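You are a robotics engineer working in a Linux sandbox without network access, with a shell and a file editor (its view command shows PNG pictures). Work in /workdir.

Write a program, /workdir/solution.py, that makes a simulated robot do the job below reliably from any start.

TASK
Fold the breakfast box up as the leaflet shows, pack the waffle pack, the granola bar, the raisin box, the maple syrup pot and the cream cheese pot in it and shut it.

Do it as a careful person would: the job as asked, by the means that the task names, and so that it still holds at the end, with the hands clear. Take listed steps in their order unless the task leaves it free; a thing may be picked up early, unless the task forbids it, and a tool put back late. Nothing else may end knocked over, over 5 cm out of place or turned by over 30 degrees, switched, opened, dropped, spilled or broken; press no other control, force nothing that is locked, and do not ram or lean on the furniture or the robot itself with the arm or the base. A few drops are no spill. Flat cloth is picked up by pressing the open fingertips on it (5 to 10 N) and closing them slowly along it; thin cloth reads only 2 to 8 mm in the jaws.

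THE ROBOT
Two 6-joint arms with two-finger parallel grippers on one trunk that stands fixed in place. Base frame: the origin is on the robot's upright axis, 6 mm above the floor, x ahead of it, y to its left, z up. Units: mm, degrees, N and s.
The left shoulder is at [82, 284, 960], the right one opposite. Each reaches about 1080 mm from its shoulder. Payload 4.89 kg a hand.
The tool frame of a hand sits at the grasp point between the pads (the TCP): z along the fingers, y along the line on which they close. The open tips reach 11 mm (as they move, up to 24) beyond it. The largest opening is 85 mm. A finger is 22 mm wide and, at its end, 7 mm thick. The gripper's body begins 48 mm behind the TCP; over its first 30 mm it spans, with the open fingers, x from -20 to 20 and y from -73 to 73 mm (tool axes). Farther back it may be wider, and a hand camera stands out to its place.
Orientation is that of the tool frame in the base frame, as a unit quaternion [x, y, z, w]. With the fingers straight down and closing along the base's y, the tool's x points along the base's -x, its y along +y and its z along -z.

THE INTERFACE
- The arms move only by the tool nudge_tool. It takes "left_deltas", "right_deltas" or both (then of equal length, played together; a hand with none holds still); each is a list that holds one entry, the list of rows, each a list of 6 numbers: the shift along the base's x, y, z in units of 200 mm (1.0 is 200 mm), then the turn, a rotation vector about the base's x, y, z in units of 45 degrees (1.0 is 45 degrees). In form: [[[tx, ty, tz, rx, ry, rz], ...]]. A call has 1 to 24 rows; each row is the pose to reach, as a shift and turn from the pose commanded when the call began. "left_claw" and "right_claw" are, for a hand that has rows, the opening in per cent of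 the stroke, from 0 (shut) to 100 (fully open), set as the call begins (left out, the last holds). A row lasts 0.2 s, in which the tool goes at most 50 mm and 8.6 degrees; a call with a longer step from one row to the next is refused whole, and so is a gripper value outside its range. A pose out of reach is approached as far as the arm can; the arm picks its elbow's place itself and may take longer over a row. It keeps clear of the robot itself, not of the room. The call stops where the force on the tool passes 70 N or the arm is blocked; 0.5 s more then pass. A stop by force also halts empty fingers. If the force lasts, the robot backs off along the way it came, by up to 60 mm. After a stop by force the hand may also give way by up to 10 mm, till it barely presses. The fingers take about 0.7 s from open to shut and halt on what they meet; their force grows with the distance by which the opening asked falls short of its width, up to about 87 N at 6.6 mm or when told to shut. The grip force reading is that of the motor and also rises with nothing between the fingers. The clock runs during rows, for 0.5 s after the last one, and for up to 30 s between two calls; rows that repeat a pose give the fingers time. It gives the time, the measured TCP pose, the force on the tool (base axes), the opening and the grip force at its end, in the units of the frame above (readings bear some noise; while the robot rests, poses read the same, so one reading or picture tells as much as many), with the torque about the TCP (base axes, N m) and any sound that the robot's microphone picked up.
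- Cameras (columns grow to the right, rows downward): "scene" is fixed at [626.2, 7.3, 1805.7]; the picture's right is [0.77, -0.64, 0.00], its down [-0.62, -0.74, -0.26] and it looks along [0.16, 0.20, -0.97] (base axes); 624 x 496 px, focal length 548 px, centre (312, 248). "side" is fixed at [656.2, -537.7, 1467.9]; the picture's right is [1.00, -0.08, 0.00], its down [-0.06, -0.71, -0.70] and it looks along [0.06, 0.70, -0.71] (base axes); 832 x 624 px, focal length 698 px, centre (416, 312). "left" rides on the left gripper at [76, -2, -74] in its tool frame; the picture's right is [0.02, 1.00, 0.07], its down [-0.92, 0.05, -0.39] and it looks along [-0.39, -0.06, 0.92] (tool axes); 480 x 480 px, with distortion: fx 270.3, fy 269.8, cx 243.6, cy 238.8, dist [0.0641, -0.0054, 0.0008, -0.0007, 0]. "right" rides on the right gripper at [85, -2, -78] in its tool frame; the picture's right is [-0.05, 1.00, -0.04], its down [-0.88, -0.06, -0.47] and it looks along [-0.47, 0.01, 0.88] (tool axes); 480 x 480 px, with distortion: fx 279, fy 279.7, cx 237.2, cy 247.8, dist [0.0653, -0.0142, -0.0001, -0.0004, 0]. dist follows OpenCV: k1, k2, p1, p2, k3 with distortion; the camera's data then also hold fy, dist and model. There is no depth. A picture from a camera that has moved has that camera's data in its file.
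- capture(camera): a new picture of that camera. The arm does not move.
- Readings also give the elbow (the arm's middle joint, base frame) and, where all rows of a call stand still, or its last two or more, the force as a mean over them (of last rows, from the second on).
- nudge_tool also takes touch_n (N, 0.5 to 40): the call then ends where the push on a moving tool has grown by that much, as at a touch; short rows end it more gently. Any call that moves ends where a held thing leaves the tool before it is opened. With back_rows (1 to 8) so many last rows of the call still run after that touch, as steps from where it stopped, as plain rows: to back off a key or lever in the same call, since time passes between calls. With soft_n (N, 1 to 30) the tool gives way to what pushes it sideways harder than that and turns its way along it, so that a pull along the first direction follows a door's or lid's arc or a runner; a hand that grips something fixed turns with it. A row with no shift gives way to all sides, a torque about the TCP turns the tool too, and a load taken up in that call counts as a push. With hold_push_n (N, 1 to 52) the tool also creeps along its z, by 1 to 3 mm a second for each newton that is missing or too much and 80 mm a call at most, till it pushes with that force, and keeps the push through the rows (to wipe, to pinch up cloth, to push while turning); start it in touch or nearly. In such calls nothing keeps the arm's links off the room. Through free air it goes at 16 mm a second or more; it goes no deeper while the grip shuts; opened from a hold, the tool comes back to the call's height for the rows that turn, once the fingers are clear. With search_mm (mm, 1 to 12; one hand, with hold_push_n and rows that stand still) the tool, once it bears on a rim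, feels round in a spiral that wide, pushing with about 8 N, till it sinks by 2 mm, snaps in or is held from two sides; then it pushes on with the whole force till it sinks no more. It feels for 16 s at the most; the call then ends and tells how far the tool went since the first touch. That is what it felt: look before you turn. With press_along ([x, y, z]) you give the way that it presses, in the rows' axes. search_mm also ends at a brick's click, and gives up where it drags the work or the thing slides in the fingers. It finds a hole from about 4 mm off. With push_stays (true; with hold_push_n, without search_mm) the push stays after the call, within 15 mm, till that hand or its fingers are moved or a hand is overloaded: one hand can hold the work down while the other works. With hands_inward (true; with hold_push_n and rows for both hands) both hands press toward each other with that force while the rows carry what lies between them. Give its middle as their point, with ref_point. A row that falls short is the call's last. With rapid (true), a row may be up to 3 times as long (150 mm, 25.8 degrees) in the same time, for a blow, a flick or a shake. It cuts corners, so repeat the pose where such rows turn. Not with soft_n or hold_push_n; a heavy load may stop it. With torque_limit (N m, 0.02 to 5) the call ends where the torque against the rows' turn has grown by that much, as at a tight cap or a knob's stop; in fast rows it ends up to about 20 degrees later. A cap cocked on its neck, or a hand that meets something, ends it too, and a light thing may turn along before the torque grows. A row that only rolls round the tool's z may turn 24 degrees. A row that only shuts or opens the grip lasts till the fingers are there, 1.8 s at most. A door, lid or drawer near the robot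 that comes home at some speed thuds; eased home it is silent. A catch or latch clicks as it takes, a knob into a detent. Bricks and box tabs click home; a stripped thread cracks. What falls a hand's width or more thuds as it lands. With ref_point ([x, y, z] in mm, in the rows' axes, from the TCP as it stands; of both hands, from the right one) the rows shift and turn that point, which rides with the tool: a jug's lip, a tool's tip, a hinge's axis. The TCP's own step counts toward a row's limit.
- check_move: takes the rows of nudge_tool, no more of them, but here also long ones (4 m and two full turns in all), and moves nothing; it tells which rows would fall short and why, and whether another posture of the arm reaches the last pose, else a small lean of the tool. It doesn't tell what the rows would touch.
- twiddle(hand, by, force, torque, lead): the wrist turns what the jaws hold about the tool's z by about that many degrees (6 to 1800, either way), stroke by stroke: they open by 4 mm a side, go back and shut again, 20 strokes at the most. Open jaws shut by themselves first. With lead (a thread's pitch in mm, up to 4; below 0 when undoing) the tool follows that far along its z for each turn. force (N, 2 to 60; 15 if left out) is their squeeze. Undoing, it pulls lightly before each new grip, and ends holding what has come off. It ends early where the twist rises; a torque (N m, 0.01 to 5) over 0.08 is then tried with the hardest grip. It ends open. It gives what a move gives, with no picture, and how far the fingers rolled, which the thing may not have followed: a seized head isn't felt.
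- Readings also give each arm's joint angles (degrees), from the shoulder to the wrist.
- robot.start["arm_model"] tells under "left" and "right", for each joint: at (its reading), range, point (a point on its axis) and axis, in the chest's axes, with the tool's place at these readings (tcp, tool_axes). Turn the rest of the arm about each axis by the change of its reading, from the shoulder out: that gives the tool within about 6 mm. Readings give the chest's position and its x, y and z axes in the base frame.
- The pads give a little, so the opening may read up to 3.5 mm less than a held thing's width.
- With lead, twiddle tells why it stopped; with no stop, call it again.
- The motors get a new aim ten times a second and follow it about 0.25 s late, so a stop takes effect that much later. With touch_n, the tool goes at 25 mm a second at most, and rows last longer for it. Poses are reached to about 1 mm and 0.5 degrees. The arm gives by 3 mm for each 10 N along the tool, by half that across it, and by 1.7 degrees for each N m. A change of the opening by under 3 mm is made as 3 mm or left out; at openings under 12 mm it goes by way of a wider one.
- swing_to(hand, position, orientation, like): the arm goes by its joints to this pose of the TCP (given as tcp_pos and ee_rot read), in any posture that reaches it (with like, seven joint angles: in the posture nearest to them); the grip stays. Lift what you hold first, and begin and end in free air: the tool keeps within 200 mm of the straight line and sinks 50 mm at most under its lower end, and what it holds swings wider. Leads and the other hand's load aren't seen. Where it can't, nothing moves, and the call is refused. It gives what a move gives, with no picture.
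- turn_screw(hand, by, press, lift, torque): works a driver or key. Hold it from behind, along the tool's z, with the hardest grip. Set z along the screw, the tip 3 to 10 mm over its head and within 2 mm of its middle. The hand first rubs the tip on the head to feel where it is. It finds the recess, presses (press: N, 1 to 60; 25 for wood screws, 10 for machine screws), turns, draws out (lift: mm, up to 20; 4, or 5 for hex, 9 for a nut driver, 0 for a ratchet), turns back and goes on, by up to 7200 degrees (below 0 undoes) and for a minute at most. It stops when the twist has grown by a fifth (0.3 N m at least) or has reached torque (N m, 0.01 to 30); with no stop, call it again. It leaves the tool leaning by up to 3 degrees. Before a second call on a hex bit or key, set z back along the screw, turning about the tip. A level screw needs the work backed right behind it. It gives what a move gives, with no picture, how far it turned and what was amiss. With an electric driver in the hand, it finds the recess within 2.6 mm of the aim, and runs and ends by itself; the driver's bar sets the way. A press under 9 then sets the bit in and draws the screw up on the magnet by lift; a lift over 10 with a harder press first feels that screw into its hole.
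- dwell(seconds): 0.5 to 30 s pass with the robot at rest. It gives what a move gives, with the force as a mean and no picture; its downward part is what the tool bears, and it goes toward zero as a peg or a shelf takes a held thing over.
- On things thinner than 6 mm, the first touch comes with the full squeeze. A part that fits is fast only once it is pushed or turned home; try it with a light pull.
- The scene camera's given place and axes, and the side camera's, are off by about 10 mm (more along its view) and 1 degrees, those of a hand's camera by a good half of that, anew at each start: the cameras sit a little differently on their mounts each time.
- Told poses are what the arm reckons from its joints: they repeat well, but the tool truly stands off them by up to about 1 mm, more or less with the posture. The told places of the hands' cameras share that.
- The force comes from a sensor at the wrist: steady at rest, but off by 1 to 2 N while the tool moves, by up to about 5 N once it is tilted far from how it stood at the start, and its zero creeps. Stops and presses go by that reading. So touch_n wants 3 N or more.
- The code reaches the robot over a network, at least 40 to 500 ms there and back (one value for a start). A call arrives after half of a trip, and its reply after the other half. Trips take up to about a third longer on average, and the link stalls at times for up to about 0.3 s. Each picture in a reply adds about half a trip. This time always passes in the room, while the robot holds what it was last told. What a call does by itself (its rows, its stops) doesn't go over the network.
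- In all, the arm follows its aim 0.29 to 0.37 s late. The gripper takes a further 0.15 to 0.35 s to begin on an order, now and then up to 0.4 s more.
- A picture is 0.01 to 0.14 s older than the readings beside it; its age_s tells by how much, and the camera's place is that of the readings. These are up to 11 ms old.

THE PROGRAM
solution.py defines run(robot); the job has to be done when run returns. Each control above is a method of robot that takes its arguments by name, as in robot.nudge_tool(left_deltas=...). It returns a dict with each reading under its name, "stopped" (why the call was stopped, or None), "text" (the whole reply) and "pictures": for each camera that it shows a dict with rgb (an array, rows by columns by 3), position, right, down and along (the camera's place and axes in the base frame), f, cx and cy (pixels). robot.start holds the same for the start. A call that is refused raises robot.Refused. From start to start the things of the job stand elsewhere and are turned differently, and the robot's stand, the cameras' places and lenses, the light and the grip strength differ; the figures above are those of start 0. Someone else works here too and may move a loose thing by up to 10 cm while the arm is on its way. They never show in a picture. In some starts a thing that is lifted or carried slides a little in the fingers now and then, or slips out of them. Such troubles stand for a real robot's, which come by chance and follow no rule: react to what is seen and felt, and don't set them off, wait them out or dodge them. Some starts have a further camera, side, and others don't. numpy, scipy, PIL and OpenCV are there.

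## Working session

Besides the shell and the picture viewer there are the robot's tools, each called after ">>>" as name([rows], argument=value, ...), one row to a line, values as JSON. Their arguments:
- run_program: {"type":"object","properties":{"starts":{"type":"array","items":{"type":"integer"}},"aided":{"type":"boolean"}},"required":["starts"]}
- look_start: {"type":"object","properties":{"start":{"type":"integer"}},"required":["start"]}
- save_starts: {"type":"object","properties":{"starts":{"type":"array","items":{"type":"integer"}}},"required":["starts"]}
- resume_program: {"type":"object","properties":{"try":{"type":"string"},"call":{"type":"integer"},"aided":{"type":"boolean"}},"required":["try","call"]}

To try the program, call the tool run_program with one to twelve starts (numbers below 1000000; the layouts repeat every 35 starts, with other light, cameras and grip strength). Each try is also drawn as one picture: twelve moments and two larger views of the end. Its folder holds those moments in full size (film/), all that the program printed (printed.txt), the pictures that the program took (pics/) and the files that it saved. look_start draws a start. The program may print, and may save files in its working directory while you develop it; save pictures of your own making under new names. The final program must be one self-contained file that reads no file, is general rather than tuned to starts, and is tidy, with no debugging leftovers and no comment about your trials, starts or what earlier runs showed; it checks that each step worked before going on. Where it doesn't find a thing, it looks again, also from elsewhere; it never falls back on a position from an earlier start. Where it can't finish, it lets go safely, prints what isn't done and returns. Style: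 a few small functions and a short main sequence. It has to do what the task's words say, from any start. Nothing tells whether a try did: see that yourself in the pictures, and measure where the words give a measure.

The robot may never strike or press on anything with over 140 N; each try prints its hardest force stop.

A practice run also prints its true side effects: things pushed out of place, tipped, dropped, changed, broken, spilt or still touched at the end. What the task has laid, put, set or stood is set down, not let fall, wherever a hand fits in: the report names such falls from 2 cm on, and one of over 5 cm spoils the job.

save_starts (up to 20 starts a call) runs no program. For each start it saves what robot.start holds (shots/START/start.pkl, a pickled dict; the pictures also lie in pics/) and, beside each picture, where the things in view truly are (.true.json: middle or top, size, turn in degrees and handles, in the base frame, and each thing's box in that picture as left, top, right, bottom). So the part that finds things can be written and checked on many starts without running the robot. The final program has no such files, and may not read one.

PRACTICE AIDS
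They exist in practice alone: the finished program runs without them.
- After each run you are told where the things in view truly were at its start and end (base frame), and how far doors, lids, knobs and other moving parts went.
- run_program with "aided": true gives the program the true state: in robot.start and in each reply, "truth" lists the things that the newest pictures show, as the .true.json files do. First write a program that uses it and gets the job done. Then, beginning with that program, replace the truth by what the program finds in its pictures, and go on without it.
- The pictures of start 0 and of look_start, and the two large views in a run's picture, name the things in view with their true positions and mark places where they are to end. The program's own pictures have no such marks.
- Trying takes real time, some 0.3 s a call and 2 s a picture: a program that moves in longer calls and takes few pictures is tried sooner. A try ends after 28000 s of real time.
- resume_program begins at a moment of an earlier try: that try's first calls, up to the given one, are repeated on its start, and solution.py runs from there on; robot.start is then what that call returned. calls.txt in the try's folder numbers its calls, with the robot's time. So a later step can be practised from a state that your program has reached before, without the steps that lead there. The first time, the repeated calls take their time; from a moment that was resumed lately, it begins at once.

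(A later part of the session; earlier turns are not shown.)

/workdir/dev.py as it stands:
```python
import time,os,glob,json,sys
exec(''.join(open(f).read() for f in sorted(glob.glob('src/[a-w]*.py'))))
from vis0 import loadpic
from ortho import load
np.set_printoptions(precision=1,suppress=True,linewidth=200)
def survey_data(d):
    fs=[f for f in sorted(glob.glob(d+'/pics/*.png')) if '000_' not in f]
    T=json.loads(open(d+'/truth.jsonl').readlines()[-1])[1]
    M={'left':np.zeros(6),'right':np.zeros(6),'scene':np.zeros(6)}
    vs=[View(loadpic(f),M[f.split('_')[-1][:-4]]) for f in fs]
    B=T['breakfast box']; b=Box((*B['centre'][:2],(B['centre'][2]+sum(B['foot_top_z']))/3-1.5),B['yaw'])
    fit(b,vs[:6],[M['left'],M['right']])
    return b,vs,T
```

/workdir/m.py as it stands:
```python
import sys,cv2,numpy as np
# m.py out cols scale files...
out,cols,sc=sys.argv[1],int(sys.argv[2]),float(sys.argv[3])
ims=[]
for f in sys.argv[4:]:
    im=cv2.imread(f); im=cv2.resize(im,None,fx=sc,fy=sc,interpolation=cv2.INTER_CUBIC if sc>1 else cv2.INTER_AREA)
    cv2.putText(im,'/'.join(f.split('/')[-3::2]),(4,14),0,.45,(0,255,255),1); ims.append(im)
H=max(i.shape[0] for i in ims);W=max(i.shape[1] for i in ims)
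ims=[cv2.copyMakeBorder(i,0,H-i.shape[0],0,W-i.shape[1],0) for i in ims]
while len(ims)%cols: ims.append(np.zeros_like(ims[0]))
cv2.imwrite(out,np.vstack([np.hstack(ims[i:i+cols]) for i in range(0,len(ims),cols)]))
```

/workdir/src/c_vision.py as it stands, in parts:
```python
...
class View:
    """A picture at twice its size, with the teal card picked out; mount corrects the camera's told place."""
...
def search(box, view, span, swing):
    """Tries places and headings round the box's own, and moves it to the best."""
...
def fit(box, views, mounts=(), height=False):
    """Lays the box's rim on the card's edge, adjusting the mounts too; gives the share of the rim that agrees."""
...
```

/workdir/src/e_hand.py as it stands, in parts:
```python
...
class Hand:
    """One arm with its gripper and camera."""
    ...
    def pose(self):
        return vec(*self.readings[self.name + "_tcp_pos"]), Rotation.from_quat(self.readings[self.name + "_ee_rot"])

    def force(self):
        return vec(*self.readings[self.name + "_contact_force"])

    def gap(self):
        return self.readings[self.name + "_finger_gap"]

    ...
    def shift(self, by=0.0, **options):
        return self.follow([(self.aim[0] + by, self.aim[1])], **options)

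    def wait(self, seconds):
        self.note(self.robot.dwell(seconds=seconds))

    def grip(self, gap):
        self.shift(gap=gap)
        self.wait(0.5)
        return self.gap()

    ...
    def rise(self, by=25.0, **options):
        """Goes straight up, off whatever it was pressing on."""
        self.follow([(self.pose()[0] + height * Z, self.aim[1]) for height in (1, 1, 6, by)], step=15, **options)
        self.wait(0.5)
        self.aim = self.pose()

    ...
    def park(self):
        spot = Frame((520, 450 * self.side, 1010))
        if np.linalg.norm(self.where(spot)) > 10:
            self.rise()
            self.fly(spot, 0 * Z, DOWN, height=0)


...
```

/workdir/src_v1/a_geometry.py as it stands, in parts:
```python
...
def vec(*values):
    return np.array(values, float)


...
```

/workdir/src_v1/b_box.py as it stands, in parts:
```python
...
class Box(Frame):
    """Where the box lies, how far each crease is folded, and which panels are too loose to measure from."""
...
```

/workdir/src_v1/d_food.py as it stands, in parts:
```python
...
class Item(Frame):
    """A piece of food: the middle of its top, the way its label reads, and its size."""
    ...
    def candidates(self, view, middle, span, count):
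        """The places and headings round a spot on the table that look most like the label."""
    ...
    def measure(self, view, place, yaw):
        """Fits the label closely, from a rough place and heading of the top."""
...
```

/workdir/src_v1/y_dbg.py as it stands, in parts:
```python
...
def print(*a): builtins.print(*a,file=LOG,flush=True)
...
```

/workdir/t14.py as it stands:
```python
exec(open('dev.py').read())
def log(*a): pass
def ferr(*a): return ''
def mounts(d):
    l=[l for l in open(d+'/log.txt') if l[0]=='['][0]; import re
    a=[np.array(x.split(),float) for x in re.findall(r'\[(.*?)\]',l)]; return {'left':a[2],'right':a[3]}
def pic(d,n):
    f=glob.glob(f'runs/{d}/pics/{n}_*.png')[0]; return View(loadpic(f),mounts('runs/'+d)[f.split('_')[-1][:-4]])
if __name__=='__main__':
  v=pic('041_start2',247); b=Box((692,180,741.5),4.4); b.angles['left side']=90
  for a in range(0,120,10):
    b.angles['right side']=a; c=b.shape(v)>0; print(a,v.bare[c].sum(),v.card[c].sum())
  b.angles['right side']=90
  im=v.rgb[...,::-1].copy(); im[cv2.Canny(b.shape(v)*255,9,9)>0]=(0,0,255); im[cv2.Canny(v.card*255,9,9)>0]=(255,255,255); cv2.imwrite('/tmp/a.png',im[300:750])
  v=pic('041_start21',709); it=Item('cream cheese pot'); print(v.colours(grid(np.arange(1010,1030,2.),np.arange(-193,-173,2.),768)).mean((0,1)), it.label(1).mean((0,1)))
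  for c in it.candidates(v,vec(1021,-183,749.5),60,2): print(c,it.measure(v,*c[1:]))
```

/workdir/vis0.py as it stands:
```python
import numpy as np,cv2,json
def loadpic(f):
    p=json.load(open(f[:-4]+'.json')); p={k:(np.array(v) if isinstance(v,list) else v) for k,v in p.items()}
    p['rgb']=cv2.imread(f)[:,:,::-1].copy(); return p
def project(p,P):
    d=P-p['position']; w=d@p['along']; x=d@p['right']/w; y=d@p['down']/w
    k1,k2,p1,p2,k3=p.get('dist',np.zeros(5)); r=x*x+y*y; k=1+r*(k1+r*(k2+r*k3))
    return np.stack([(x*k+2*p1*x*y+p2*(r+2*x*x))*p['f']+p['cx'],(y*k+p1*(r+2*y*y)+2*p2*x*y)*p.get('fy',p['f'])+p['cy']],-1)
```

View /tmp/a.png

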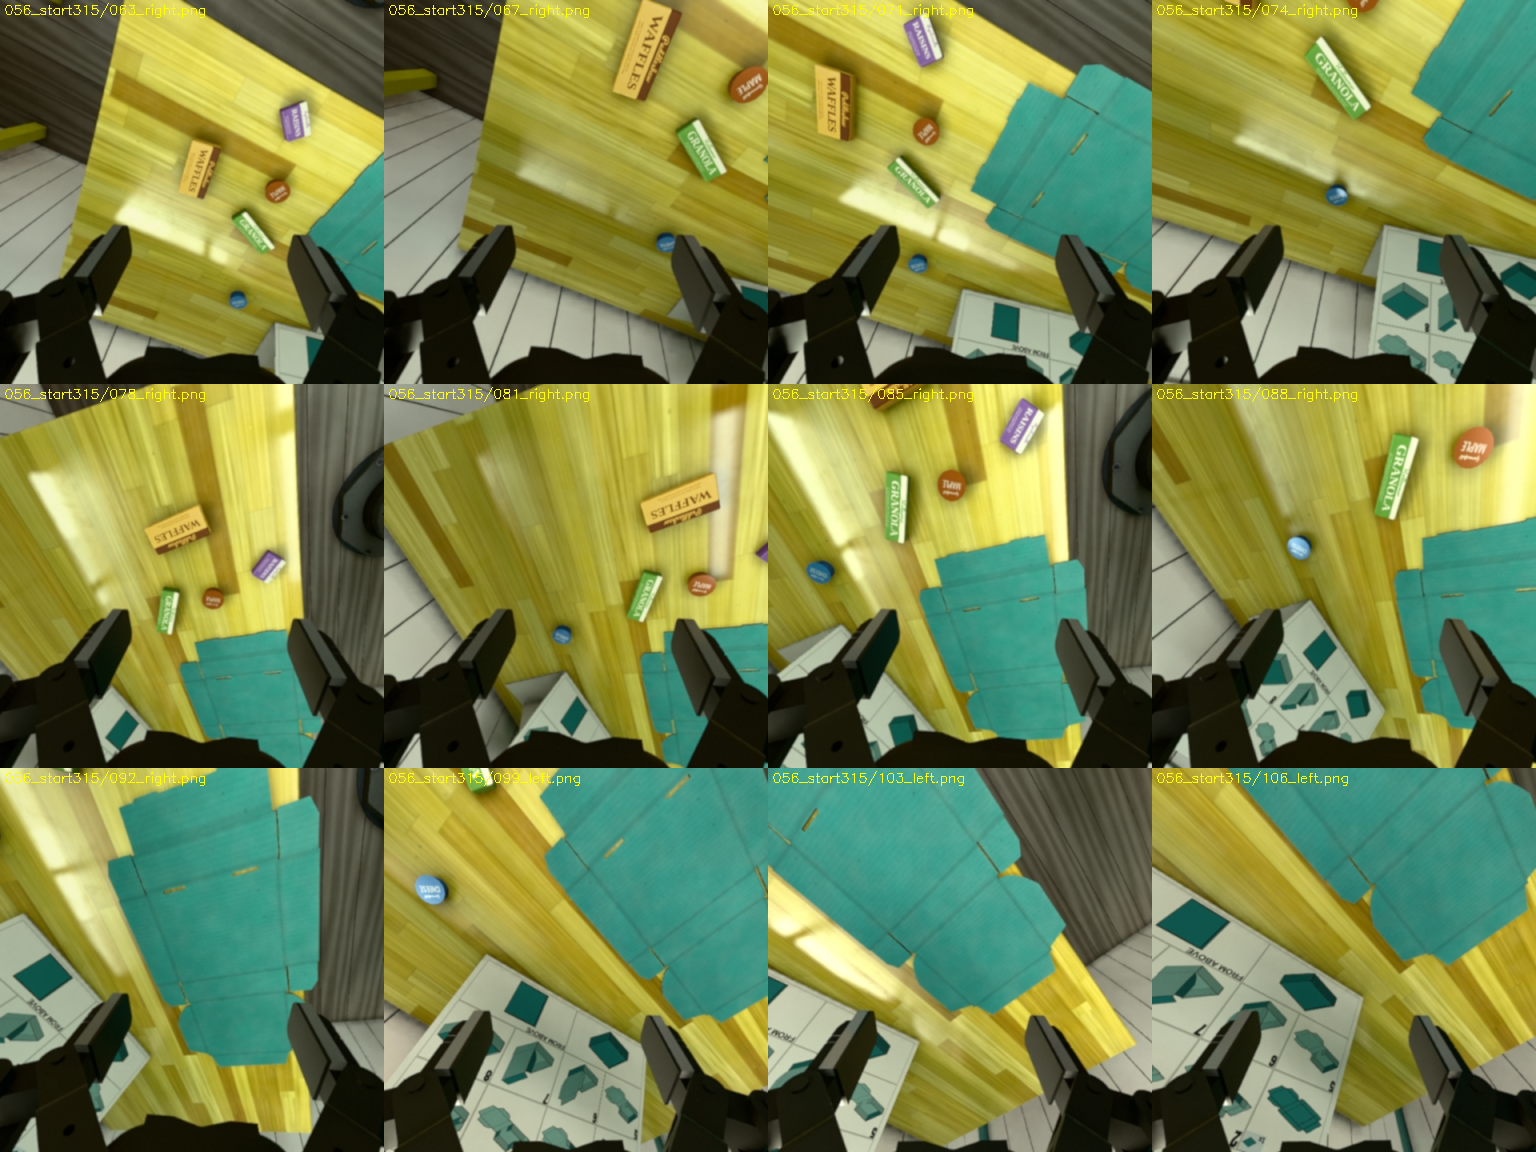

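```bash
cd /workdir && cat > t17.py <<'E'
exec(open('dev.py').read())
def log(*a): pass
def ferr(*a): return ''
def views(d,o,yaw):
    fs=[f for f in sorted(glob.glob(d+'/pics/*.png'),key=lambda f:int(f.split('/')[-1].split('_')[0])) if '/000_' not in f]
    M={'left':np.zeros(6),'right':np.zeros(6),'scene':np.zeros(6)}
    get=lambda f: View(loadpic(f),M[f.split('_')[-1][:-4]])
    b=Box(o,yaw); vs=[get(f) for f in fs[1:7]]; print(fit(b,vs,[M['left'],M['right']]),b.origin,b.yaw)
    return b,fs,get
if __name__=='__main__':
    b,fs,get=views('runs/056_start315',(710,246,734.3),6)
    it=Item('cream cheese pot')
    for f in fs[8:]:
        v=get(f); cs=it.candidates(v,vec(950,0,734.3),260,3)
        print(f[-13:],[(round(c[0],2),round(m[0],2),m[1][:2].round().tolist(),round(m[2])) for c in cs for m in [it.measure(v,*c[1:])]])
E
python3 t17.py; ls runs/056_start330/pics/*.png | sed 's/.*\///' | sort -n | tr '\n' ' '
```

```text
0.9666276346604216 [708.6 246.4 734.3] 5.587584741787891
063_right.png [(0.54, np.float64(0.5), [1035.0, 49.0], 324), (0.49, np.float64(0.41), [725.0, 125.0], 232), (0.47, np.float64(0.36), [832.0, 169.0], 72)]
067_right.png [(0.56, np.float64(0.55), [1034.0, 47.0], 324)]
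071_right.png [(0.58, np.float64(0.58), [1034.0, 47.0], 325), (0.35, np.float64(-0.01), [1041.0, 285.0], 284), (0.31, np.float64(0.24), [818.0, 242.0], 200)]
074_right.png [(0.53, np.float64(0.42), [1022.0, 52.0], 244), (0.5, np.float64(0.4), [710.0, 77.0], 302), (0.5, np.float64(0.41), [719.0, 60.0], 302)]
078_right.png [(0.44, np.float64(0.33), [636.0, 96.0], 287), (0.31, np.float64(-0.01), [1040.0, 289.0], 304), (0.25, np.float64(-0.01), [799.0, 49.0], 8)]
081_right.png [(0.59, np.float64(0.57), [1034.0, 48.0], 325), (0.48, np.float64(0.36), [719.0, 71.0], 121), (0.47, np.float64(0.32), [734.0, 50.0], 129)]
085_right.png [(0.62, np.float64(0.67), [1034.0, 47.0], 324), (0.27, np.float64(0.25), [814.0, 121.0], 274), (0.25, np.float64(-0.01), [792.0, 62.0], 9)]
088_right.png [(0.51, np.float64(0.42), [673.0, 120.0], 284), (0.5, np.float64(0.41), [684.0, 70.0], 285), (0.47, np.float64(0.41), [689.0, 48.0], 286)]
092_right.png [(0.39, np.float64(0.0), [1040.0, 273.0], 286), (0.36, np.float64(0.05), [1040.0, 303.0], 206), (0.31, np.float64(0.17), [826.0, 130.0], 276)]
/099_left.png [(0.54, np.float64(0.8), [1034.0, 48.0], 324), (0.49, np.float64(0.42), [757.0, 80.0], 326), (0.45, np.float64(0.39), [1029.0, 62.0], 224)]
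/103_left.png [(0.51, np.float64(0.42), [834.0, 165.0], 34), (0.49, np.float64(0.39), [1041.0, 290.0], 210), (0.48, np.float64(0.44), [758.0, 126.0], 326)]
/106_left.png [(0.5, np.float64(0.42), [839.0, 210.0], 328), (0.49, np.float64(0.41), [818.0, 224.0], 327), (0.41, np.float64(0.39), [798.0, 235.0], 142)]
000_left.png 000_right.png 000_scene.png 000_side.png 009_scene.png 030_left.png 034_left.png 037_left.png 046_right.png 049_right.png 053_right.png 059_scene.png 063_right.png 066_right.png 070_right.png 073_right.png 077_right.png 085_left.png 116_right.png 119_right.png 123_right.png 126_right.png 129_right.png 133_right.png 136_right.png 140_right.png 147_left.png 173_right.png 176_right.png 180_right.png 183_right.png 186_right.png 189_right.png 193_right.png 196_right.png 203_left.png 228_right.png 231_right.png 234_right.png 237_right.png 241_right.png 244_right.png 247_right.png 254_left.png 263_right.png 293_right.png 300_right.png 312_right.png 322_left.png 351_left.png 379_left.png 388_right.png 426_right.png 464_right.png 484_right.png 487_right.png 498_right.png 527_left.png 555_left.png 558_left.png 586_left.png 589_left.png 619_left.png 652_right.png 656_right.png 659_right.png 663_right.png 712_right.png 715_right.png 718_right.png 721_right.png 724_right.png 727_right.png 730_right.png 733_right.png 771_right.png 774_right.png 777_right.png 784_left.png 844_right.png 847_right.png 850_right.png 853_right.png 883_right.png 886_right.png 889_right.png 892_right.png 895_right.png 898_right.png 901_right.png 904_right.png 907_right.png 
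```

View /workdir/runs/056_start330/film.png

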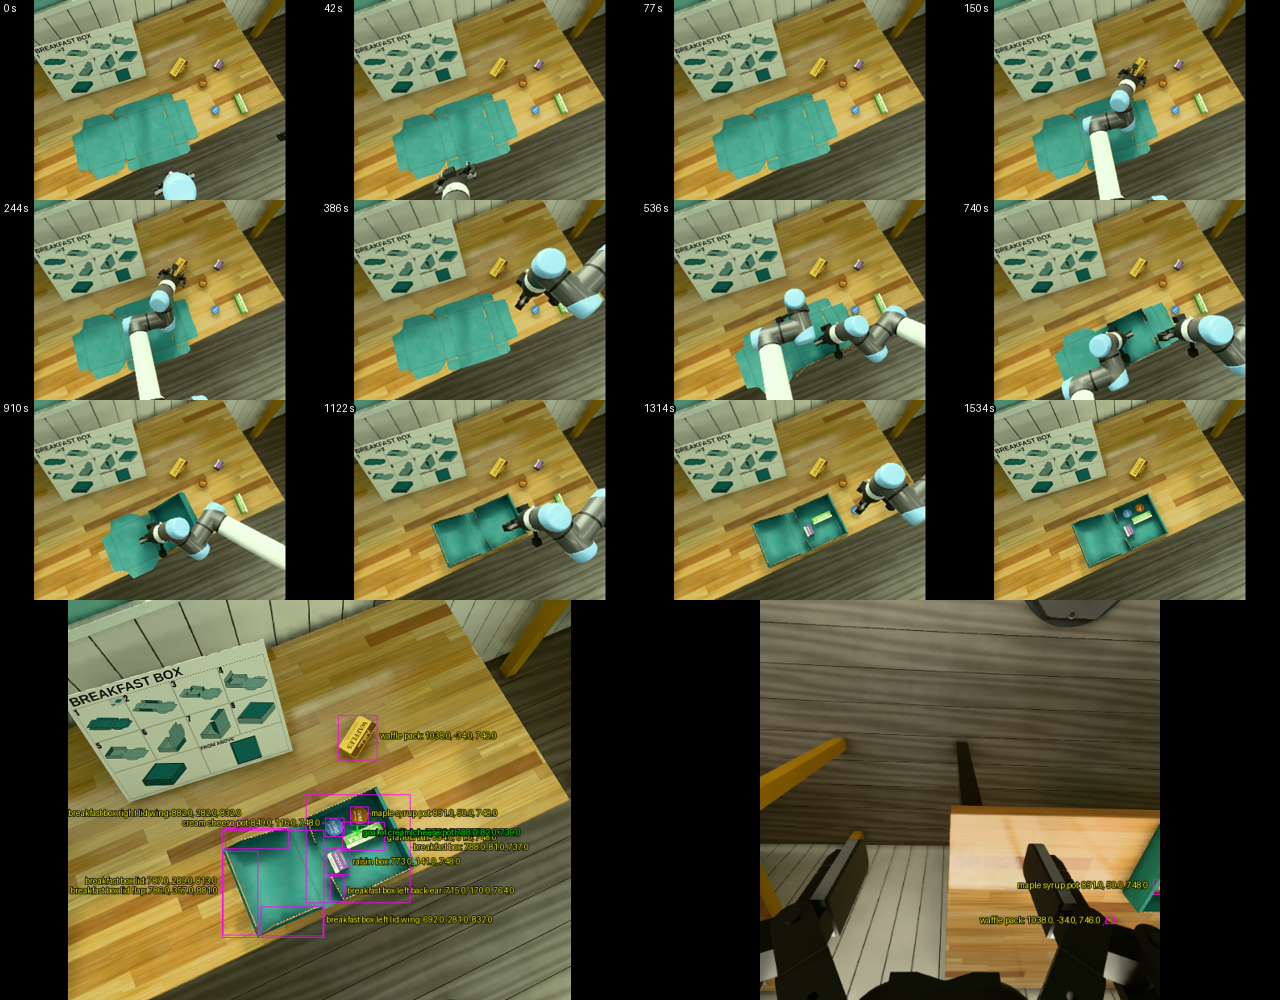

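```bash
cd /workdir && sed -n 60,125p runs/056_start330/calls.txt | tr '\n' ';'; echo; ls src; cat src/y_dbg.py; cat bd; cat main.py | tail -30; grep -n '#D' src/[a-w]*.py | cut -c1-220; python3 m.py /tmp/a.png 3 1 runs/056_start330/pics/{077_right,085_left,116_right,147_left,203_left,254_left}.png
```

```text
60 118.4 s dwell;61 118.5 s capture;62 121.7 s nudge_tool;63 122.8 s dwell;64 127.7 s nudge_tool;65 133.5 s nudge_tool;66 134.6 s dwell;67 134.7 s capture;68 138.9 s nudge_tool;69 140.2 s nudge_tool;70 141.4 s nudge_tool;71 142.5 s dwell;72 144.1 s nudge_tool;73 145.6 s nudge_tool;74 146.8 s dwell;75 147.9 s dwell;76 149.0 s dwell;77 150.2 s dwell;78 151.3 s dwell;79 152.4 s dwell;80 153.8 s nudge_tool;81 157.9 s nudge_tool;82 161.9 s nudge_tool;83 163.2 s nudge_tool;84 164.4 s dwell;85 166.7 s nudge_tool;86 167.8 s dwell;87 169.6 s nudge_tool;88 170.7 s dwell;89 176.3 s nudge_tool;90 177.2 s nudge_tool;91 180.8 s nudge_tool;92 181.9 s dwell;93 182.0 s capture;94 185.5 s nudge_tool;95 186.6 s dwell;96 186.8 s capture;97 190.3 s nudge_tool;98 191.5 s dwell;99 191.6 s capture;100 193.7 s nudge_tool;101 194.8 s dwell;102 194.9 s capture;103 197.8 s nudge_tool;104 198.9 s dwell;105 199.1 s capture;106 201.1 s nudge_tool;107 202.3 s dwell;108 202.4 s capture;109 209.5 s nudge_tool;110 210.7 s dwell;111 210.8 s capture;112 215.1 s nudge_tool;113 216.2 s dwell;114 216.3 s capture;115 219.5 s nudge_tool;116 220.6 s dwell;117 225.6 s nudge_tool;118 231.3 s nudge_tool;119 232.4 s dwell;120 232.6 s capture;121 236.7 s nudge_tool;122 237.9 s nudge_tool;123 239.4 s nudge_tool;124 240.6 s dwell;125 241.7 s dwell;
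a_geometry.py
b_box.py
c_vision.py
d_food.py
e_hand.py
f_find.py
g_fold.py
h_pack.py
head.txt
i_shut.py
y_dbg.py
import builtins,json
np.set_printoptions(precision=1,suppress=True,linewidth=200)
LOG=open('log.txt','w')
def print(*a): builtins.print(*a,file=LOG,flush=True)
SH={'back wall':'BW','lid':'LID','left back ear':'lbe','left lid wing':'lw','right back ear':'rbe','right lid wing':'rw','left side':'LS','lid flap':'flap','right side':'RS','left front ear':'lfe','right front ear':'rfe','front wall':'FW','wall top':'WT','inner wall':'IW'}
PIV={'back wall':(0,91.5),'front wall':(0,-91.5),'left side':(-101.5,0),'right side':(101.5,0)}
class Spy:
    def __init__(s,robot):
        global SPY
        SPY=s; s.r=robot; s.start=robot.start; s.Refused=robot.Refused; s.T={}; s.n=0; s.cracks=0; s.shown={}; s.now={}; s.note(robot.start,'start')
    def note(s,r,name):
        s.cracks+='crack' in r['text']
        if r.get('truth'):
            s.now={t['name']:t for t in r['truth']}; s.T.update(s.now)
            if name in('capture','start'): open('truth.jsonl','a').write(json.dumps([s.n,s.T,list(s.now)])+'\n')
        ex=[l for l in r['text'].split('\n') if l and not l.startswith(('time','left_','right_','chest')) and 'joints allow' not in l and 'stops so far' not in l]
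        if ex and name in('nudge_tool','dwell','swing_to'): print('   !',s.n,*[e[:75] for e in ex])
    def __getattr__(s,name):
        def f(**k):
            r=getattr(s.r,name)(**k); s.n+=1; s.note(r,name); return r
        return f
def true_box(z):
    bx=SPY.T['breakfast box']; A=[(0,0)];P=[bx['centre'][:2]]
    for n,p in PIV.items():
        t=SPY.now.get('breakfast box '+n)
        if t: A.append(p);P.append(t['pivot'][:2])
    A=np.array(A,float)@[1,1j];P=np.array(P)@[1,1j]
    w=((P-P.mean())*np.conj(A-A.mean())).sum()+4000*np.exp(1j*np.radians(bx['yaw'])); w/=abs(w); c=P.mean()-w*A.mean()
    return Frame((c.real,c.imag,z),np.degrees(np.angle(w)))
def err(box):
    if 'breakfast box' not in SPY.T: return f'at{box.origin} {box.yaw:.1f}'
    t=true_box(SPY.T['breakfast box']['centre'][2]-1.5); return f'err{box.origin-t.origin} {box.yaw-t.yaw:.1f}'
def log(tag,h=None,fr=None,tip=fingertip()):
    b=SPY.T.get('breakfast box',{})
    st={SH[n[14:]]:round(t['now']) for n,t in sorted(SPY.now.items()) if 'now' in t}
    if b: st['box']=tuple(int(v) for v in (*b['centre'],b['yaw'],b['tilt']))
    st={k:v for k,v in st.items() if np.max(abs(np.array(SPY.shown.get(k,0))-v))>1}
    a=' '.join(f'{k}={v}'.replace(' ','') for k,v in st.items()); SPY.shown.update(st)
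    s=f'{h.name[0]}{h.where(fr,tip)} F{fr.rot.inv().apply(h.force()).round().astype(int)} g{h.gap():.0f}' if h else ''
    print(' '.join(f'{SPY.n} {tag} {s} | {a}'.split()).replace('[ ','['))
def ferr(it,p,yaw,sc):
    t=SPY.now.get(it.name)
    if not t: return f'at{p} {yaw:.0f} w{it.usual[1]*sc:.1f}'
    return f"err{p[:2]-t['centre'][:2]} {(yaw-t.get('yaw',0)+90)%180-90:.0f} w{it.usual[1]*sc-t['size'][1]:.1f}"
def ilog(tag,h,it,fr):
    t=SPY.now.get(it.name); s=f"{fr.local(vec(*t['centre']))} yaw{(t.get('yaw',0)-fr.yaw+90)%180-90:.0f} tilt{t.get('tilt',0):.0f}" if t else ''
    log(f"{tag} gap{h.gap():.1f} gf{h.readings[h.name+'_grip_force']:.0f} {s}")
#!/bin/bash
# bd main.py : dev build
cd /workdir; cat src/[a-w]*.py src/y_dbg.py $1 > solution.py; python3 -c "import ast;ast.parse(open('solution.py').read())"
            hand.grip(hand.gap() + 15)
        hand.park()
    except (Failed, hand.robot.Refused) as trouble:
        print(f"The {hand.name} hand could not be parked: {trouble}")


def run(robot):
    robot = Spy(robot)  #D
    readings = dict(robot.start)
    left, right = hands = Hand(robot, "left", readings), Hand(robot, "right", readings)
    to_do = ["folding the box", "packing the food", "shutting the box"]
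    try:
        box, edge = survey(left, right)
        print(edge.origin, edge.yaw, box.origin, left.mount, right.mount)  #D
        table = Table(hands, box, edge)
        place = table.clear(folding_places(right, edge))
        fold_tray(left, right, box, place)
        raise_back_wall(left, right, box)
        drag(right, box, place.child(*SETBACK), 0, -88, attitude(180))
        fold_lid(left, right, box)
        print('==')  #D
        to_do.pop(0)
        table.pack()
        to_do.pop(0)
        shut(left, right, box)
        print("The box is folded, packed and shut.")
    except (Failed, robot.Refused) as trouble:
        print(f"Not done: {', '.join(to_do)}; {trouble}")
    for hand in hands:
        let_go(hand)
src/d_food.py:96:        log(f'still {match:.2f} {place - self.origin} {yaw - self.yaw:.1f}')  #D
src/d_food.py:106:        log(f'spot {self.name[:5]} {match:.2f} {ferr(self, place, yaw, scale)}')  #D
src/f_find.py:24:        share = fit(box, views, [left.mount, right.mount])  #D
src/f_find.py:25:        log(f'survey {share:.2f} {err(box)}')  #D
src/f_find.py:41:            share = fit(box, [view])  #D
src/f_find.py:42:            log(f'locate {hand.name[0]} {share:.2f} {err(box)}')  #D
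src/f_find.py:58:    log(f'{name} seen {seen}')  #D
src/g_fold.py:16:    log('down', hand, crease, tip)  #D
src/g_fold.py:23:    log('push', hand, crease, tip)  #D
src/g_fold.py:28:    log('off')  #D
src/g_fold.py:44:    log('dwell', hand, crease, tip)  #D
src/g_fold.py:75:        log('drag', hand, box)  #D
src/g_fold.py:98:    log(f'{name} {camera}', hand, box)  #D
src/g_fold.py:105:    log('rel')  #D
src/g_fold.py:114:    log('75', hand, box)  #D
src/g_fold.py:117:    log('behind', hand, box)  #D
src/g_fold.py:123:    log('rolled', hand, box)  #D
src/g_fold.py:125:    log('rel')  #D
src/g_fold.py:137:    log('astride', hand, box, tip)  #D
src/g_fold.py:145:    log('pinch', hand, box)  #D
src/g_fold.py:153:        log(f'top {hand.clicks}', hand, box)  #D
src/h_pack.py:65:            ilog(f'ask{gap - grasp.width:.1f}', grasp.hand, grasp.item, grasp.item)  #D
src/h_pack.py:82:        ilog('down', hand, item, target)  #D
src/h_pack.py:126:        print('plan', item.name, len(targets), plan and (plan[0].hand.name, plan[0].cost, plan[0].skew, plan[1].origin))  #D
src/h_pack.py:145:        print('end', self.end)  #D
src/i_shut.py:22:    log('upright', left, box)  #D
src/i_shut.py:34:    log('laid', right, box)  #D
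src/i_shut.py:37:    log('held', right, box)  #D
src/i_shut.py:42:    log('let go')  #D
src/i_shut.py:55:    log('upright', left, box)  #D
src/i_shut.py:72:    log('60', left, box, tip)  #D
src/i_shut.py:76:    log('72', left, box, tip)  #D
src/i_shut.py:78:    log('tuck', right, box)  #D
src/i_shut.py:80:    log('80', left, box, tip)  #D
src/i_shut.py:84:    log('90', left, box, tip)  #D
```

View /tmp/a.png

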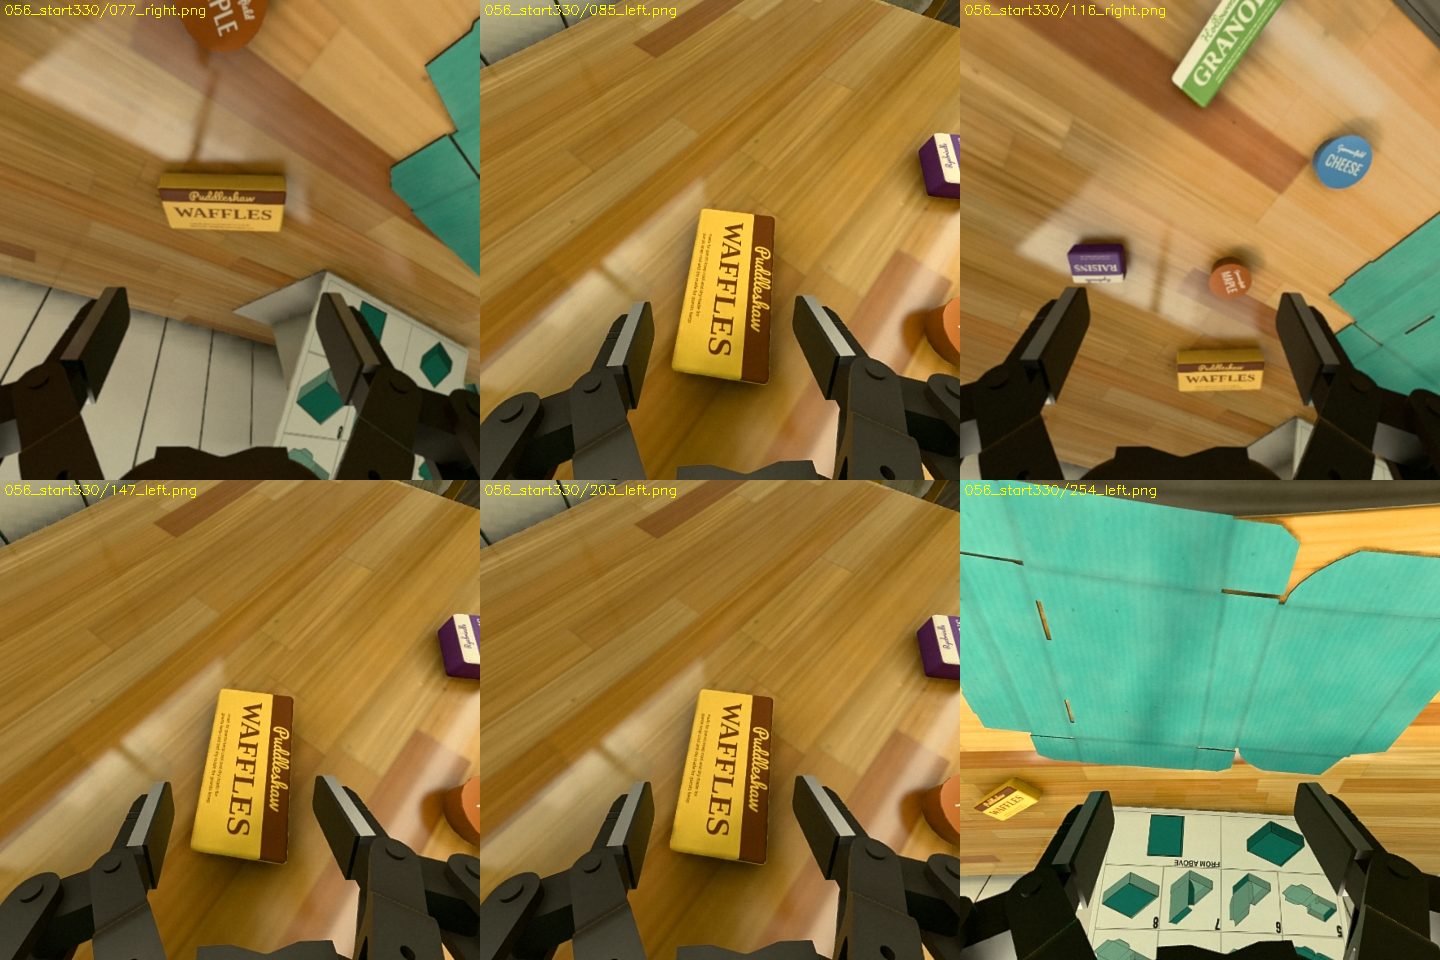

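```bash
cd /workdir && cat > k4.py <<'E'
def run(robot):
    robot = Spy(robot)
    readings = dict(robot.start)
    left, right = hands = Hand(robot, "left", readings), Hand(robot, "right", readings)
    print(SPY.T.get('waffle pack'), left.pose()[0], left.pose()[1].apply(Z), left.force())
    def probe(h,g):
        h.shift(gap=g+4); h.grip(g); v=[]
        for i in range(5):
            v.append(h.readings[h.name+'_grip_force']); h.wait(0.5)
        print(h.name,g,h.gap(),v,h.force())
    for g in (58,55,53,52,51): probe(left,g)
    left.grip(60); left.rise(60)
    for g in (70,58,53,51,45,35,20): probe(left,g)
    left.park()
    for g in (70,53,35,20): probe(left,g)
    for g in (70,53,35,20): probe(right,g)
E
./bd k4.py
```

```text
(no output)
```

>>> resume_program(try="056_start330", call=68, aided=true)

```text
start 330: the program ran to its end; ended at 347 s after 168 calls; force stops 0; side effects: none; picture: runs/057_start330/film.png
truly, at the start (base frame, mm): breakfast box middle [812.0, 216.0, 737.0], turned -7.0 degrees; waffle pack middle [1039.0, -36.0, 746.0], turned 124.0 degrees; breakfast box inside top [812.0, 217.0, 739.0], turned -7.0 degrees; granola bar middle [751.0, -229.0, 745.0], turned 175.0 degrees; raisin box middle [973.0, -228.0, 745.0], turned -57.0 degrees; maple syrup pot middle [917.0, -109.0, 745.0], turned 52.0 degrees; cream cheese pot middle [773.0, -102.0, 745.0], turned 105.0 degrees; breakfast box left side middle [685.0, 231.0, 737.0], turned to 0.0 degrees (shut 90.0, open 0.0); breakfast box left front ear middle [671.0, 114.0, 737.0], turned to -0.0 degrees (shut 90.0, open 0.0); breakfast box left back ear middle [699.0, 347.0, 737.0], turned to 0.0 degrees (shut 90.0, open 0.0); breakfast box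 front wall middle [798.0, 98.0, 737.0], turned to -0.0 degrees (shut 90.0, open 0.0); breakfast box wall top middle [795.0, 68.0, 737.0], turned to -0.0 degrees (shut 90.0, open 0.0); breakfast box back wall middle [826.0, 333.0, 737.0], turned to -0.0 degrees (shut 90.0, open 0.0); breakfast box left lid wing middle [722.0, 462.0, 737.0], turned to 0.0 degrees (shut 90.0, open 0.0); breakfast box inner wall middle [791.0, 39.0, 737.0], turned to -0.0 degrees (shut 90.0, open 0.0); breakfast box lid middle [839.0, 445.0, 737.0], turned to 0.0 degrees (shut 90.0, open 0.0)
truly, at the end (base frame, mm): breakfast box middle [812.0, 216.0, 737.0], turned -7.0 degrees; waffle pack middle [1041.0, -36.0, 746.0], turned 124.0 degrees; breakfast box inside top [812.0, 217.0, 739.0], turned -7.0 degrees; granola bar middle [751.0, -229.0, 745.0], turned 175.0 degrees; raisin box middle [973.0, -228.0, 745.0], turned -57.0 degrees; maple syrup pot middle [917.0, -109.0, 745.0], turned 52.0 degrees; cream cheese pot middle [773.0, -102.0, 745.0], turned 105.0 degrees; breakfast box left lid wing middle [723.0, 462.0, 737.0], turned to 0.0 degrees (shut 90.0, open 0.0); breakfast box left back ear middle [699.0, 347.0, 737.0], turned to 0.0 degrees (shut 90.0, open 0.0); breakfast box left side middle [685.0, 231.0, 737.0], turned to 0.0 degrees (shut 90.0, open 0.0); breakfast box lid middle [839.0, 445.0, 737.0], turned to -0.0 degrees (shut 90.0, open 0.0); breakfast box back wall middle [826.0, 333.0, 737.0], turned to 0.0 degrees (shut 90.0, open 0.0)
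truly, parts that move: breakfast box left side turns from 90 (shut) to 0 (open) degrees: 0 at the start, 0 to 0 on the way, 0 at the end; breakfast box left front ear turns from 90 (shut) to 0 (open) degrees: -0 at the start, -0 to -0 on the way, -0 at the end; breakfast box left back ear turns from 90 (shut) to 0 (open) degrees: 0 at the start, 0 to 0 on the way, 0 at the end; breakfast box front wall turns from 90 (shut) to 0 (open) degrees: -0 at the start, -0 to -0 on the way, -0 at the end; breakfast box wall top turns from 90 (shut) to 0 (open) degrees: -0 at the start, -0 to -0 on the way, -0 at the end; breakfast box back wall turns from 90 (shut) to 0 (open) degrees: -0 at the start, -0 to -0 on the way, 0 at the end; breakfast box left lid wing turns from 90 (shut) to 0 (open) degrees: 0 at the start, 0 to 0 on the way, 0 at the end; breakfast box inner wall turns from 90 (shut) to 0 (open) degrees: -0 at the start, -0 to -0 on the way, -0 at the end
```

```bash
cd /workdir && cat runs/057*/log.txt
```

```text
{'name': 'waffle pack', 'centre': [1039.0, -36.0, 746.0], 'size': [104.0, 52.0, 21.0], 'yaw': 124.0, 'tilt': 0, 'foot_top_z': [736.0, 757.0]} [1018.9   -6.8  760.1] [ 0.5 -0.5 -0.6] [-1.8 -0.3 -1. ]
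left 58 58.0 [1.8, 1.2, 0.5, 1.7, 1.1] [-2.  -0.3 -0.3]
left 55 57.5 [20.9, 21.5, 20.8, 20.5, 20.4] [-1.9 -0.1 -0.2]
left 53 57.2 [37.8, 38.0, 37.9, 37.7, 37.6] [-2.1 -0.5  2.2]
left 52 56.8 [47.0, 46.6, 46.3, 46.6, 45.5] [-1.6  0.1 -1.2]
left 51 56.5 [48.8, 48.9, 49.4, 49.2, 49.4] [-1.4  0.  -0.3]
left 70 70.0 [0.0, 0.0, 0.0, 0.1, 0.0] [-1.2 -0.5 -1.4]
left 58 58.5 [0.5, 0.2, 0.1, 0.3, 0.1] [-1.4 -0.5 -1.5]
left 53 53.2 [0.1, 0.0, 0.1, 0.1, 0.0] [-1.5 -0.4 -1.6]
left 51 51.2 [0.2, 0.1, 0.2, 0.1, 0.1] [-1.2 -0.5 -1.5]
left 45 45.2 [0.0, 0.4, 0.1, 0.0, 0.0] [-1.3 -0.2 -1.6]
left 35 35.2 [0.1, 0.0, 0.1, 0.1, 0.0] [-1.3 -0.5 -1.7]
left 20 20.0 [0.1, 0.2, 0.1, 0.3, 0.0] [-1.4 -0.5 -1.5]
left 70 70.0 [0.1, 0.1, 0.0, 0.0, 0.1] [-0.4 -0.1 -0.1]
left 53 53.2 [0.1, 0.0, 0.2, 0.1, 0.1] [-0.3 -0.3 -0.2]
left 35 35.2 [0.0, 0.0, 0.0, 0.2, 0.0] [-0.5 -0.2  0.1]
left 20 20.0 [0.0, 0.1, 0.0, 0.1, 0.2] [-0.2 -0.1 -0.1]
right 70 70.0 [0.0, 0.1, 0.0, 0.1, 0.0] [-0.1  0.2  0. ]
right 53 53.2 [0.1, 0.0, 0.0, 0.1, 0.1] [-0.1  0.  -0.1]
right 35 35.2 [0.0, 0.4, 0.1, 0.1, 0.1] [-0.1 -0.1 -0.2]
right 20 20.0 [0.1, 0.0, 0.1, 0.0, 0.3] [-0.1 -0.1 -0.1]
```

```bash
cd /workdir && cat > k4.py <<'E'
def run(robot):
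    robot = Spy(robot)
    readings = dict(robot.start)
    left, right = hands = Hand(robot, "left", readings), Hand(robot, "right", readings)
    h=left
    def show(tag):
        v=[]
        for i in range(4):
            h.wait(0.5); v.append(h.readings[h.name+'_grip_force'])
        t=SPY.T['waffle pack']; print(tag,h.gap(),v,h.force(),t['centre'],t['yaw'],t['tilt'])
    show('start')
    for g in (None,58.5,58.25,58,57.75,57.5,57.25):
        if g: h.shift(gap=g+4); h.grip(g); show(f'grip {g}')
        h.shift(5*Z,step=2); show('  up5'); h.shift(5*Z,step=2); show('  up10'); h.shift(-10*Z,step=2)
    left.grip(64); left.rise(60)
E
./bd k4.py
```

```text
(no output)
```

>>> resume_program(try="056_start330", call=79, aided=true)

```text
start 330: the program ran to its end; ended at 311 s after 127 calls; force stops 0; side effects: none; picture: runs/058_start330/film.png
truly, at the start (base frame, mm): breakfast box middle [812.0, 216.0, 737.0], turned -7.0 degrees; waffle pack middle [1039.0, -36.0, 746.0], turned 124.0 degrees; breakfast box inside top [812.0, 217.0, 739.0], turned -7.0 degrees; granola bar middle [751.0, -229.0, 745.0], turned 175.0 degrees; raisin box middle [973.0, -228.0, 745.0], turned -57.0 degrees; maple syrup pot middle [917.0, -109.0, 745.0], turned 52.0 degrees; cream cheese pot middle [773.0, -102.0, 745.0], turned 105.0 degrees; breakfast box left side middle [685.0, 231.0, 737.0], turned to 0.0 degrees (shut 90.0, open 0.0); breakfast box left front ear middle [671.0, 114.0, 737.0], turned to -0.0 degrees (shut 90.0, open 0.0); breakfast box left back ear middle [699.0, 347.0, 737.0], turned to 0.0 degrees (shut 90.0, open 0.0); breakfast box front wall middle [798.0, 98.0, 737.0], turned to -0.0 degrees (shut 90.0, open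 0.0); breakfast box wall top middle [795.0, 68.0, 737.0], turned to -0.0 degrees (shut 90.0, open 0.0); breakfast box back wall middle [826.0, 333.0, 737.0], turned to -0.0 degrees (shut 90.0, open 0.0); breakfast box left lid wing middle [722.0, 462.0, 737.0], turned to 0.0 degrees (shut 90.0, open 0.0); breakfast box inner wall middle [791.0, 39.0, 737.0], turned to -0.0 degrees (shut 90.0, open 0.0); breakfast box lid middle [839.0, 445.0, 737.0], turned to 0.0 degrees (shut 90.0, open 0.0)
truly, at the end (base frame, mm): breakfast box middle [812.0, 216.0, 737.0], turned -7.0 degrees; waffle pack middle [1041.0, -36.0, 746.0], turned 125.0 degrees; breakfast box inside top [812.0, 217.0, 739.0], turned -7.0 degrees; granola bar middle [751.0, -229.0, 745.0], turned 175.0 degrees; raisin box middle [973.0, -228.0, 745.0], turned -57.0 degrees; maple syrup pot middle [917.0, -109.0, 745.0], turned 52.0 degrees; cream cheese pot middle [773.0, -102.0, 745.0], turned 105.0 degrees; breakfast box right front ear middle [925.0, 84.0, 737.0], turned to -0.0 degrees (shut 90.0, open 0.0); breakfast box right side middle [939.0, 201.0, 737.0], turned to 0.0 degrees (shut 90.0, open 0.0); breakfast box inner wall middle [791.0, 39.0, 737.0], turned to -0.0 degrees (shut 90.0, open 0.0); breakfast box wall top middle [795.0, 68.0, 737.0], turned to -0.0 degrees (shut 90.0, open 0.0); breakfast box front wall middle [798.0, 98.0, 737.0], turned to -0.0 degrees (shut 90.0, open 0.0); breakfast box right back ear middle [953.0, 317.0, 737.0], turned to 0.0 degrees (shut 90.0, open 0.0); breakfast box leaflet middle [1188.0, 328.0, 868.0], turned -95.0 degrees; breakfast box left front ear middle [671.0, 114.0, 737.0], turned to -0.0 degrees (shut 90.0, open 0.0); breakfast box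 back wall middle [826.0, 333.0, 737.0], turned to 0.0 degrees (shut 90.0, open 0.0)
truly, parts that move: breakfast box left side turns from 90 (shut) to 0 (open) degrees: 0 at the start, 0 to 0 on the way, 0 at the end; breakfast box left front ear turns from 90 (shut) to 0 (open) degrees: -0 at the start, -0 to -0 on the way, -0 at the end; breakfast box left back ear turns from 90 (shut) to 0 (open) degrees: 0 at the start, 0 to 0 on the way, 0 at the end; breakfast box front wall turns from 90 (shut) to 0 (open) degrees: -0 at the start, -0 to -0 on the way, -0 at the end; breakfast box wall top turns from 90 (shut) to 0 (open) degrees: -0 at the start, -0 to -0 on the way, -0 at the end; breakfast box back wall turns from 90 (shut) to 0 (open) degrees: -0 at the start, -0 to -0 on the way, 0 at the end; breakfast box left lid wing turns from 90 (shut) to 0 (open) degrees: 0 at the start, 0 to 0 on the way, 0 at the end; breakfast box inner wall turns from 90 (shut) to 0 (open) degrees: -0 at the start, -0 to -0 on the way, -0 at the end
```

```bash
cd /workdir && cat runs/058*/log.txt
```

```text
start 58.0 [1.0, 1.5, 1.0, 1.0] [-1.8 -0.3 -0.6] [1040.0, -36.0, 746.0] 124.0 0
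  up5 58.0 [0.4, 0.4, 0.2, 0.6] [-1.8 -0.5 -1.6] [1040.0, -36.0, 749.0] 124.0 3
  up10 58.0 [0.0, 0.0, 0.3, 0.0] [-1.6 -0.3 -1.4] [1040.0, -35.0, 746.0] 124.0 0
grip 58.5 58.8 [0.0, 0.0, 0.1, 0.0] [-1.6 -0.1 -1.1] [1040.0, -35.0, 746.0] 125.0 0
  up5 58.8 [0.2, 0.1, 0.0, 0.0] [-1.7 -0.1 -0.8] [1040.0, -35.0, 746.0] 125.0 0
  up10 58.8 [0.0, 0.0, 0.2, 0.0] [-1.7 -0.4 -1.2] [1040.0, -35.0, 746.0] 125.0 0
grip 58.25 58.0 [0.0, 0.1, 0.1, 0.2] [-1.8 -0.4 -0.4] [1040.0, -35.0, 746.0] 125.0 0
  up5 58.0 [0.0, 0.0, 0.1, 0.0] [-1.8 -0.4 -0.8] [1040.0, -35.0, 746.0] 125.0 0
  up10 58.0 [0.0, 0.0, 0.0, 0.1] [-1.4 -0.4 -1.3] [1040.0, -35.0, 746.0] 125.0 0
grip 58 58.0 [0.1, 0.0, 0.0, 0.1] [-1.6 -0.2 -1.1] [1040.0, -35.0, 746.0] 125.0 0
  up5 58.0 [0.0, 0.1, 0.0, 0.1] [-1.7 -0.5 -1.2] [1040.0, -35.0, 746.0] 125.0 0
  up10 58.0 [0.1, 0.0, 0.0, 0.2] [-1.7 -0.1 -1.6] [1040.0, -35.0, 746.0] 125.0 0
grip 57.75 58.0 [0.0, 0.1, 0.1, 0.4] [-1.9 -0.2 -0.9] [1041.0, -35.0, 746.0] 125.0 0
  up5 58.0 [0.1, 0.1, 0.1, 0.3] [-2.   0.1 -1.3] [1041.0, -35.0, 746.0] 125.0 0
  up10 58.0 [0.1, 0.0, 0.1, 0.0] [-1.8  0.1 -1.3] [1041.0, -35.0, 746.0] 125.0 0
grip 57.5 58.0 [0.0, 0.0, 0.0, 0.1] [-1.7 -0.1 -1.2] [1040.0, -36.0, 746.0] 125.0 0
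  up5 58.0 [0.0, 0.1, 0.0, 0.1] [-1.4 -0.2 -1.3] [1040.0, -36.0, 746.0] 125.0 0
  up10 58.0 [0.0, 0.0, 0.1, 0.0] [-1.8 -0.2 -1.4] [1040.0, -36.0, 746.0] 125.0 0
grip 57.25 58.0 [0.0, 0.1, 0.1, 0.0] [-1.8 -0.3 -0.7] [1041.0, -36.0, 746.0] 125.0 0
  up5 58.0 [0.1, 0.1, 0.0, 0.2] [-1.9 -0.6 -0.9] [1041.0, -36.0, 746.0] 125.0 0
  up10 58.0 [0.0, 0.0, 0.1, 0.0] [-1.6 -0.2 -1.3] [1041.0, -36.0, 746.0] 125.0 0
```

```bash
cd /workdir; python3 - <<'E'
import glob,re,collections
rows=[]
for d in sorted(glob.glob('runs/04[3-9]_*')+glob.glob('runs/05[0-5]_*')):
    try: L=open(d+'/log.txt').read().split('\n')
    except: continue
    cur=None
    for l in L:
        m=re.match(r"plan (\w+).*\('(\w+)', \S*?(-?[\d.]+)\)?, \S*?([\d.]+)\)?,",l)
        if m: cur=[d[5:],m[1],m[2],m[3],m[4]]
        m=re.search(r'ask(\S+) gap(\S+) gf(\d+)',l)
        if m and cur: cur+=[m[1],int(m[3])]
        m=re.search(r'down gap(\S+) gf(\d+) (.*) \|',l)
        if m and cur: rows.append(cur+[int(m[2]),m[3]]); cur=None
print(len(rows))
for r in rows:
    if float(r[4])>0: print(r)
print(sorted(collections.Counter((r[6],r[7]) for r in rows).items()))
E
cat t15.py; ls -t t*.py | head -3; cat t8b.py
```

```text
227
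['043_start15', 'waffle', 'left', '99', '10', '0.0', 2, 2, '[-2.4 0.4 -9.7] yaw0 tilt0']
['043_start4', 'granola', 'right', '86', '20', '-10.8', 2, 2, '[0.3 -0.2 -8. ] yaw-19 tilt0']
['044_start144', 'granola', 'right', '86', '20', '-10.8', 2, 2, '[-0.9 0.1 -7.8] yaw-20 tilt0']
['054_start187', 'raisin', 'right', '49', '10', '0.0', 2, 2, '[-0.7 -0.6 -8.7] yaw-0 tilt0']
['054_start191', 'waffle', 'right', '56', '10', '-1.0', 1, 0, '[73.3 -10.4 -9.1] yaw-73 tilt0']
['054_start191', 'waffle', 'right', '46', '10', '0.0', 1, 0, '[72.1 -11.2 -9.1] yaw-72 tilt0']
['054_start191', 'waffle', 'right', '46', '10', '0.0', 1, 0, '[72. -12.2 -9.1] yaw-70 tilt0']
['054_start193', 'raisin', 'right', '46', '10', '-0.5', 2, 1, '[-0.7 -1. -8.5] yaw1 tilt0']
['055_start206', 'waffle', 'right', '76', '20', '-11.2', 2, 2, '[-1.1 0.2 -9.2] yaw-18 tilt0']
[((0, 1), 4), ((1, 0), 7), ((1, 1), 48), ((1, 2), 21), ((2, 1), 22), ((2, 2), 73), ((2, 3), 9), ((3, 2), 12), ((3, 3), 21), ((3, 4), 4), ((4, 3), 2), ((4, 4), 3), ((5, 4), 1)]
from t14 import *
it=Item('cream cheese pot'); out=[]
for d,n,p,y in (('041_start21',709,(1021.6,-185.2,768.5),280),('041_start21',714,(1021.6,-184,768.5),280),('041_start15',751,(860,103,757.5),173)):
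    v=pic(d,n); m=it.measure(v,vec(*p),y); print(m)
    out.append(v.colours(Frame(m[1],m[2]).world(grid(np.arange(-25,25,.2),-np.arange(-25,25,.2)))))
    print([ (round(c[0],2),c[1]) for c in it.candidates(v,vec(*p)-19*Z,130,5)])
l=np.zeros((250,250,3)); l[55:195,45:205]=cv2.resize(it.label(1),None,fx=5,fy=5)
cv2.imwrite('/tmp/a.png',np.hstack(out+[l])[...,::-1].astype(np.uint8))
t17.py
t16.py
t12.py
from dev import *
import pickle
LY=pickle.load(open('layouts.pkl','rb')); E={}
for s in sorted(map(int,os.listdir('shots')),key=lambda s:(s%35,s)):
    d,T=load(s); o,yaw,eo,ey,_=LY[s%35]; v=View(d['pictures']['scene']); e=Frame(eo,ey)
    n=find_edge(e.child(250,-350,90),[v]); E[s%35]=e.local(n.origin)[1]
    print(f"{s}:{e.local(n.origin)[1]:.0f}/{n.yaw-90-ey:.0f}/{min(n.local(vec(*T[k]['centre']))[0] for k in FOOD if k in T):.0f}",end=' ')
pickle.dump(E,open('ends.pkl','wb'))
for d in sorted(glob.glob('runs/031*')):
    b,vs,T=survey_data(d); e=find_edge(Frame(b.origin),vs[:6]); n=find_edge(e.child(250,-350,90),vs[6:10]); print(d,e.local(n.origin),n.yaw-e.yaw)
F=np.array([Frame(v[2],v[3]).local(vec(*v[4][k]['centre'])) for v in LY.values() for k in FOOD if k in v[4]]); print(F.min(0),F.max(0))
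```

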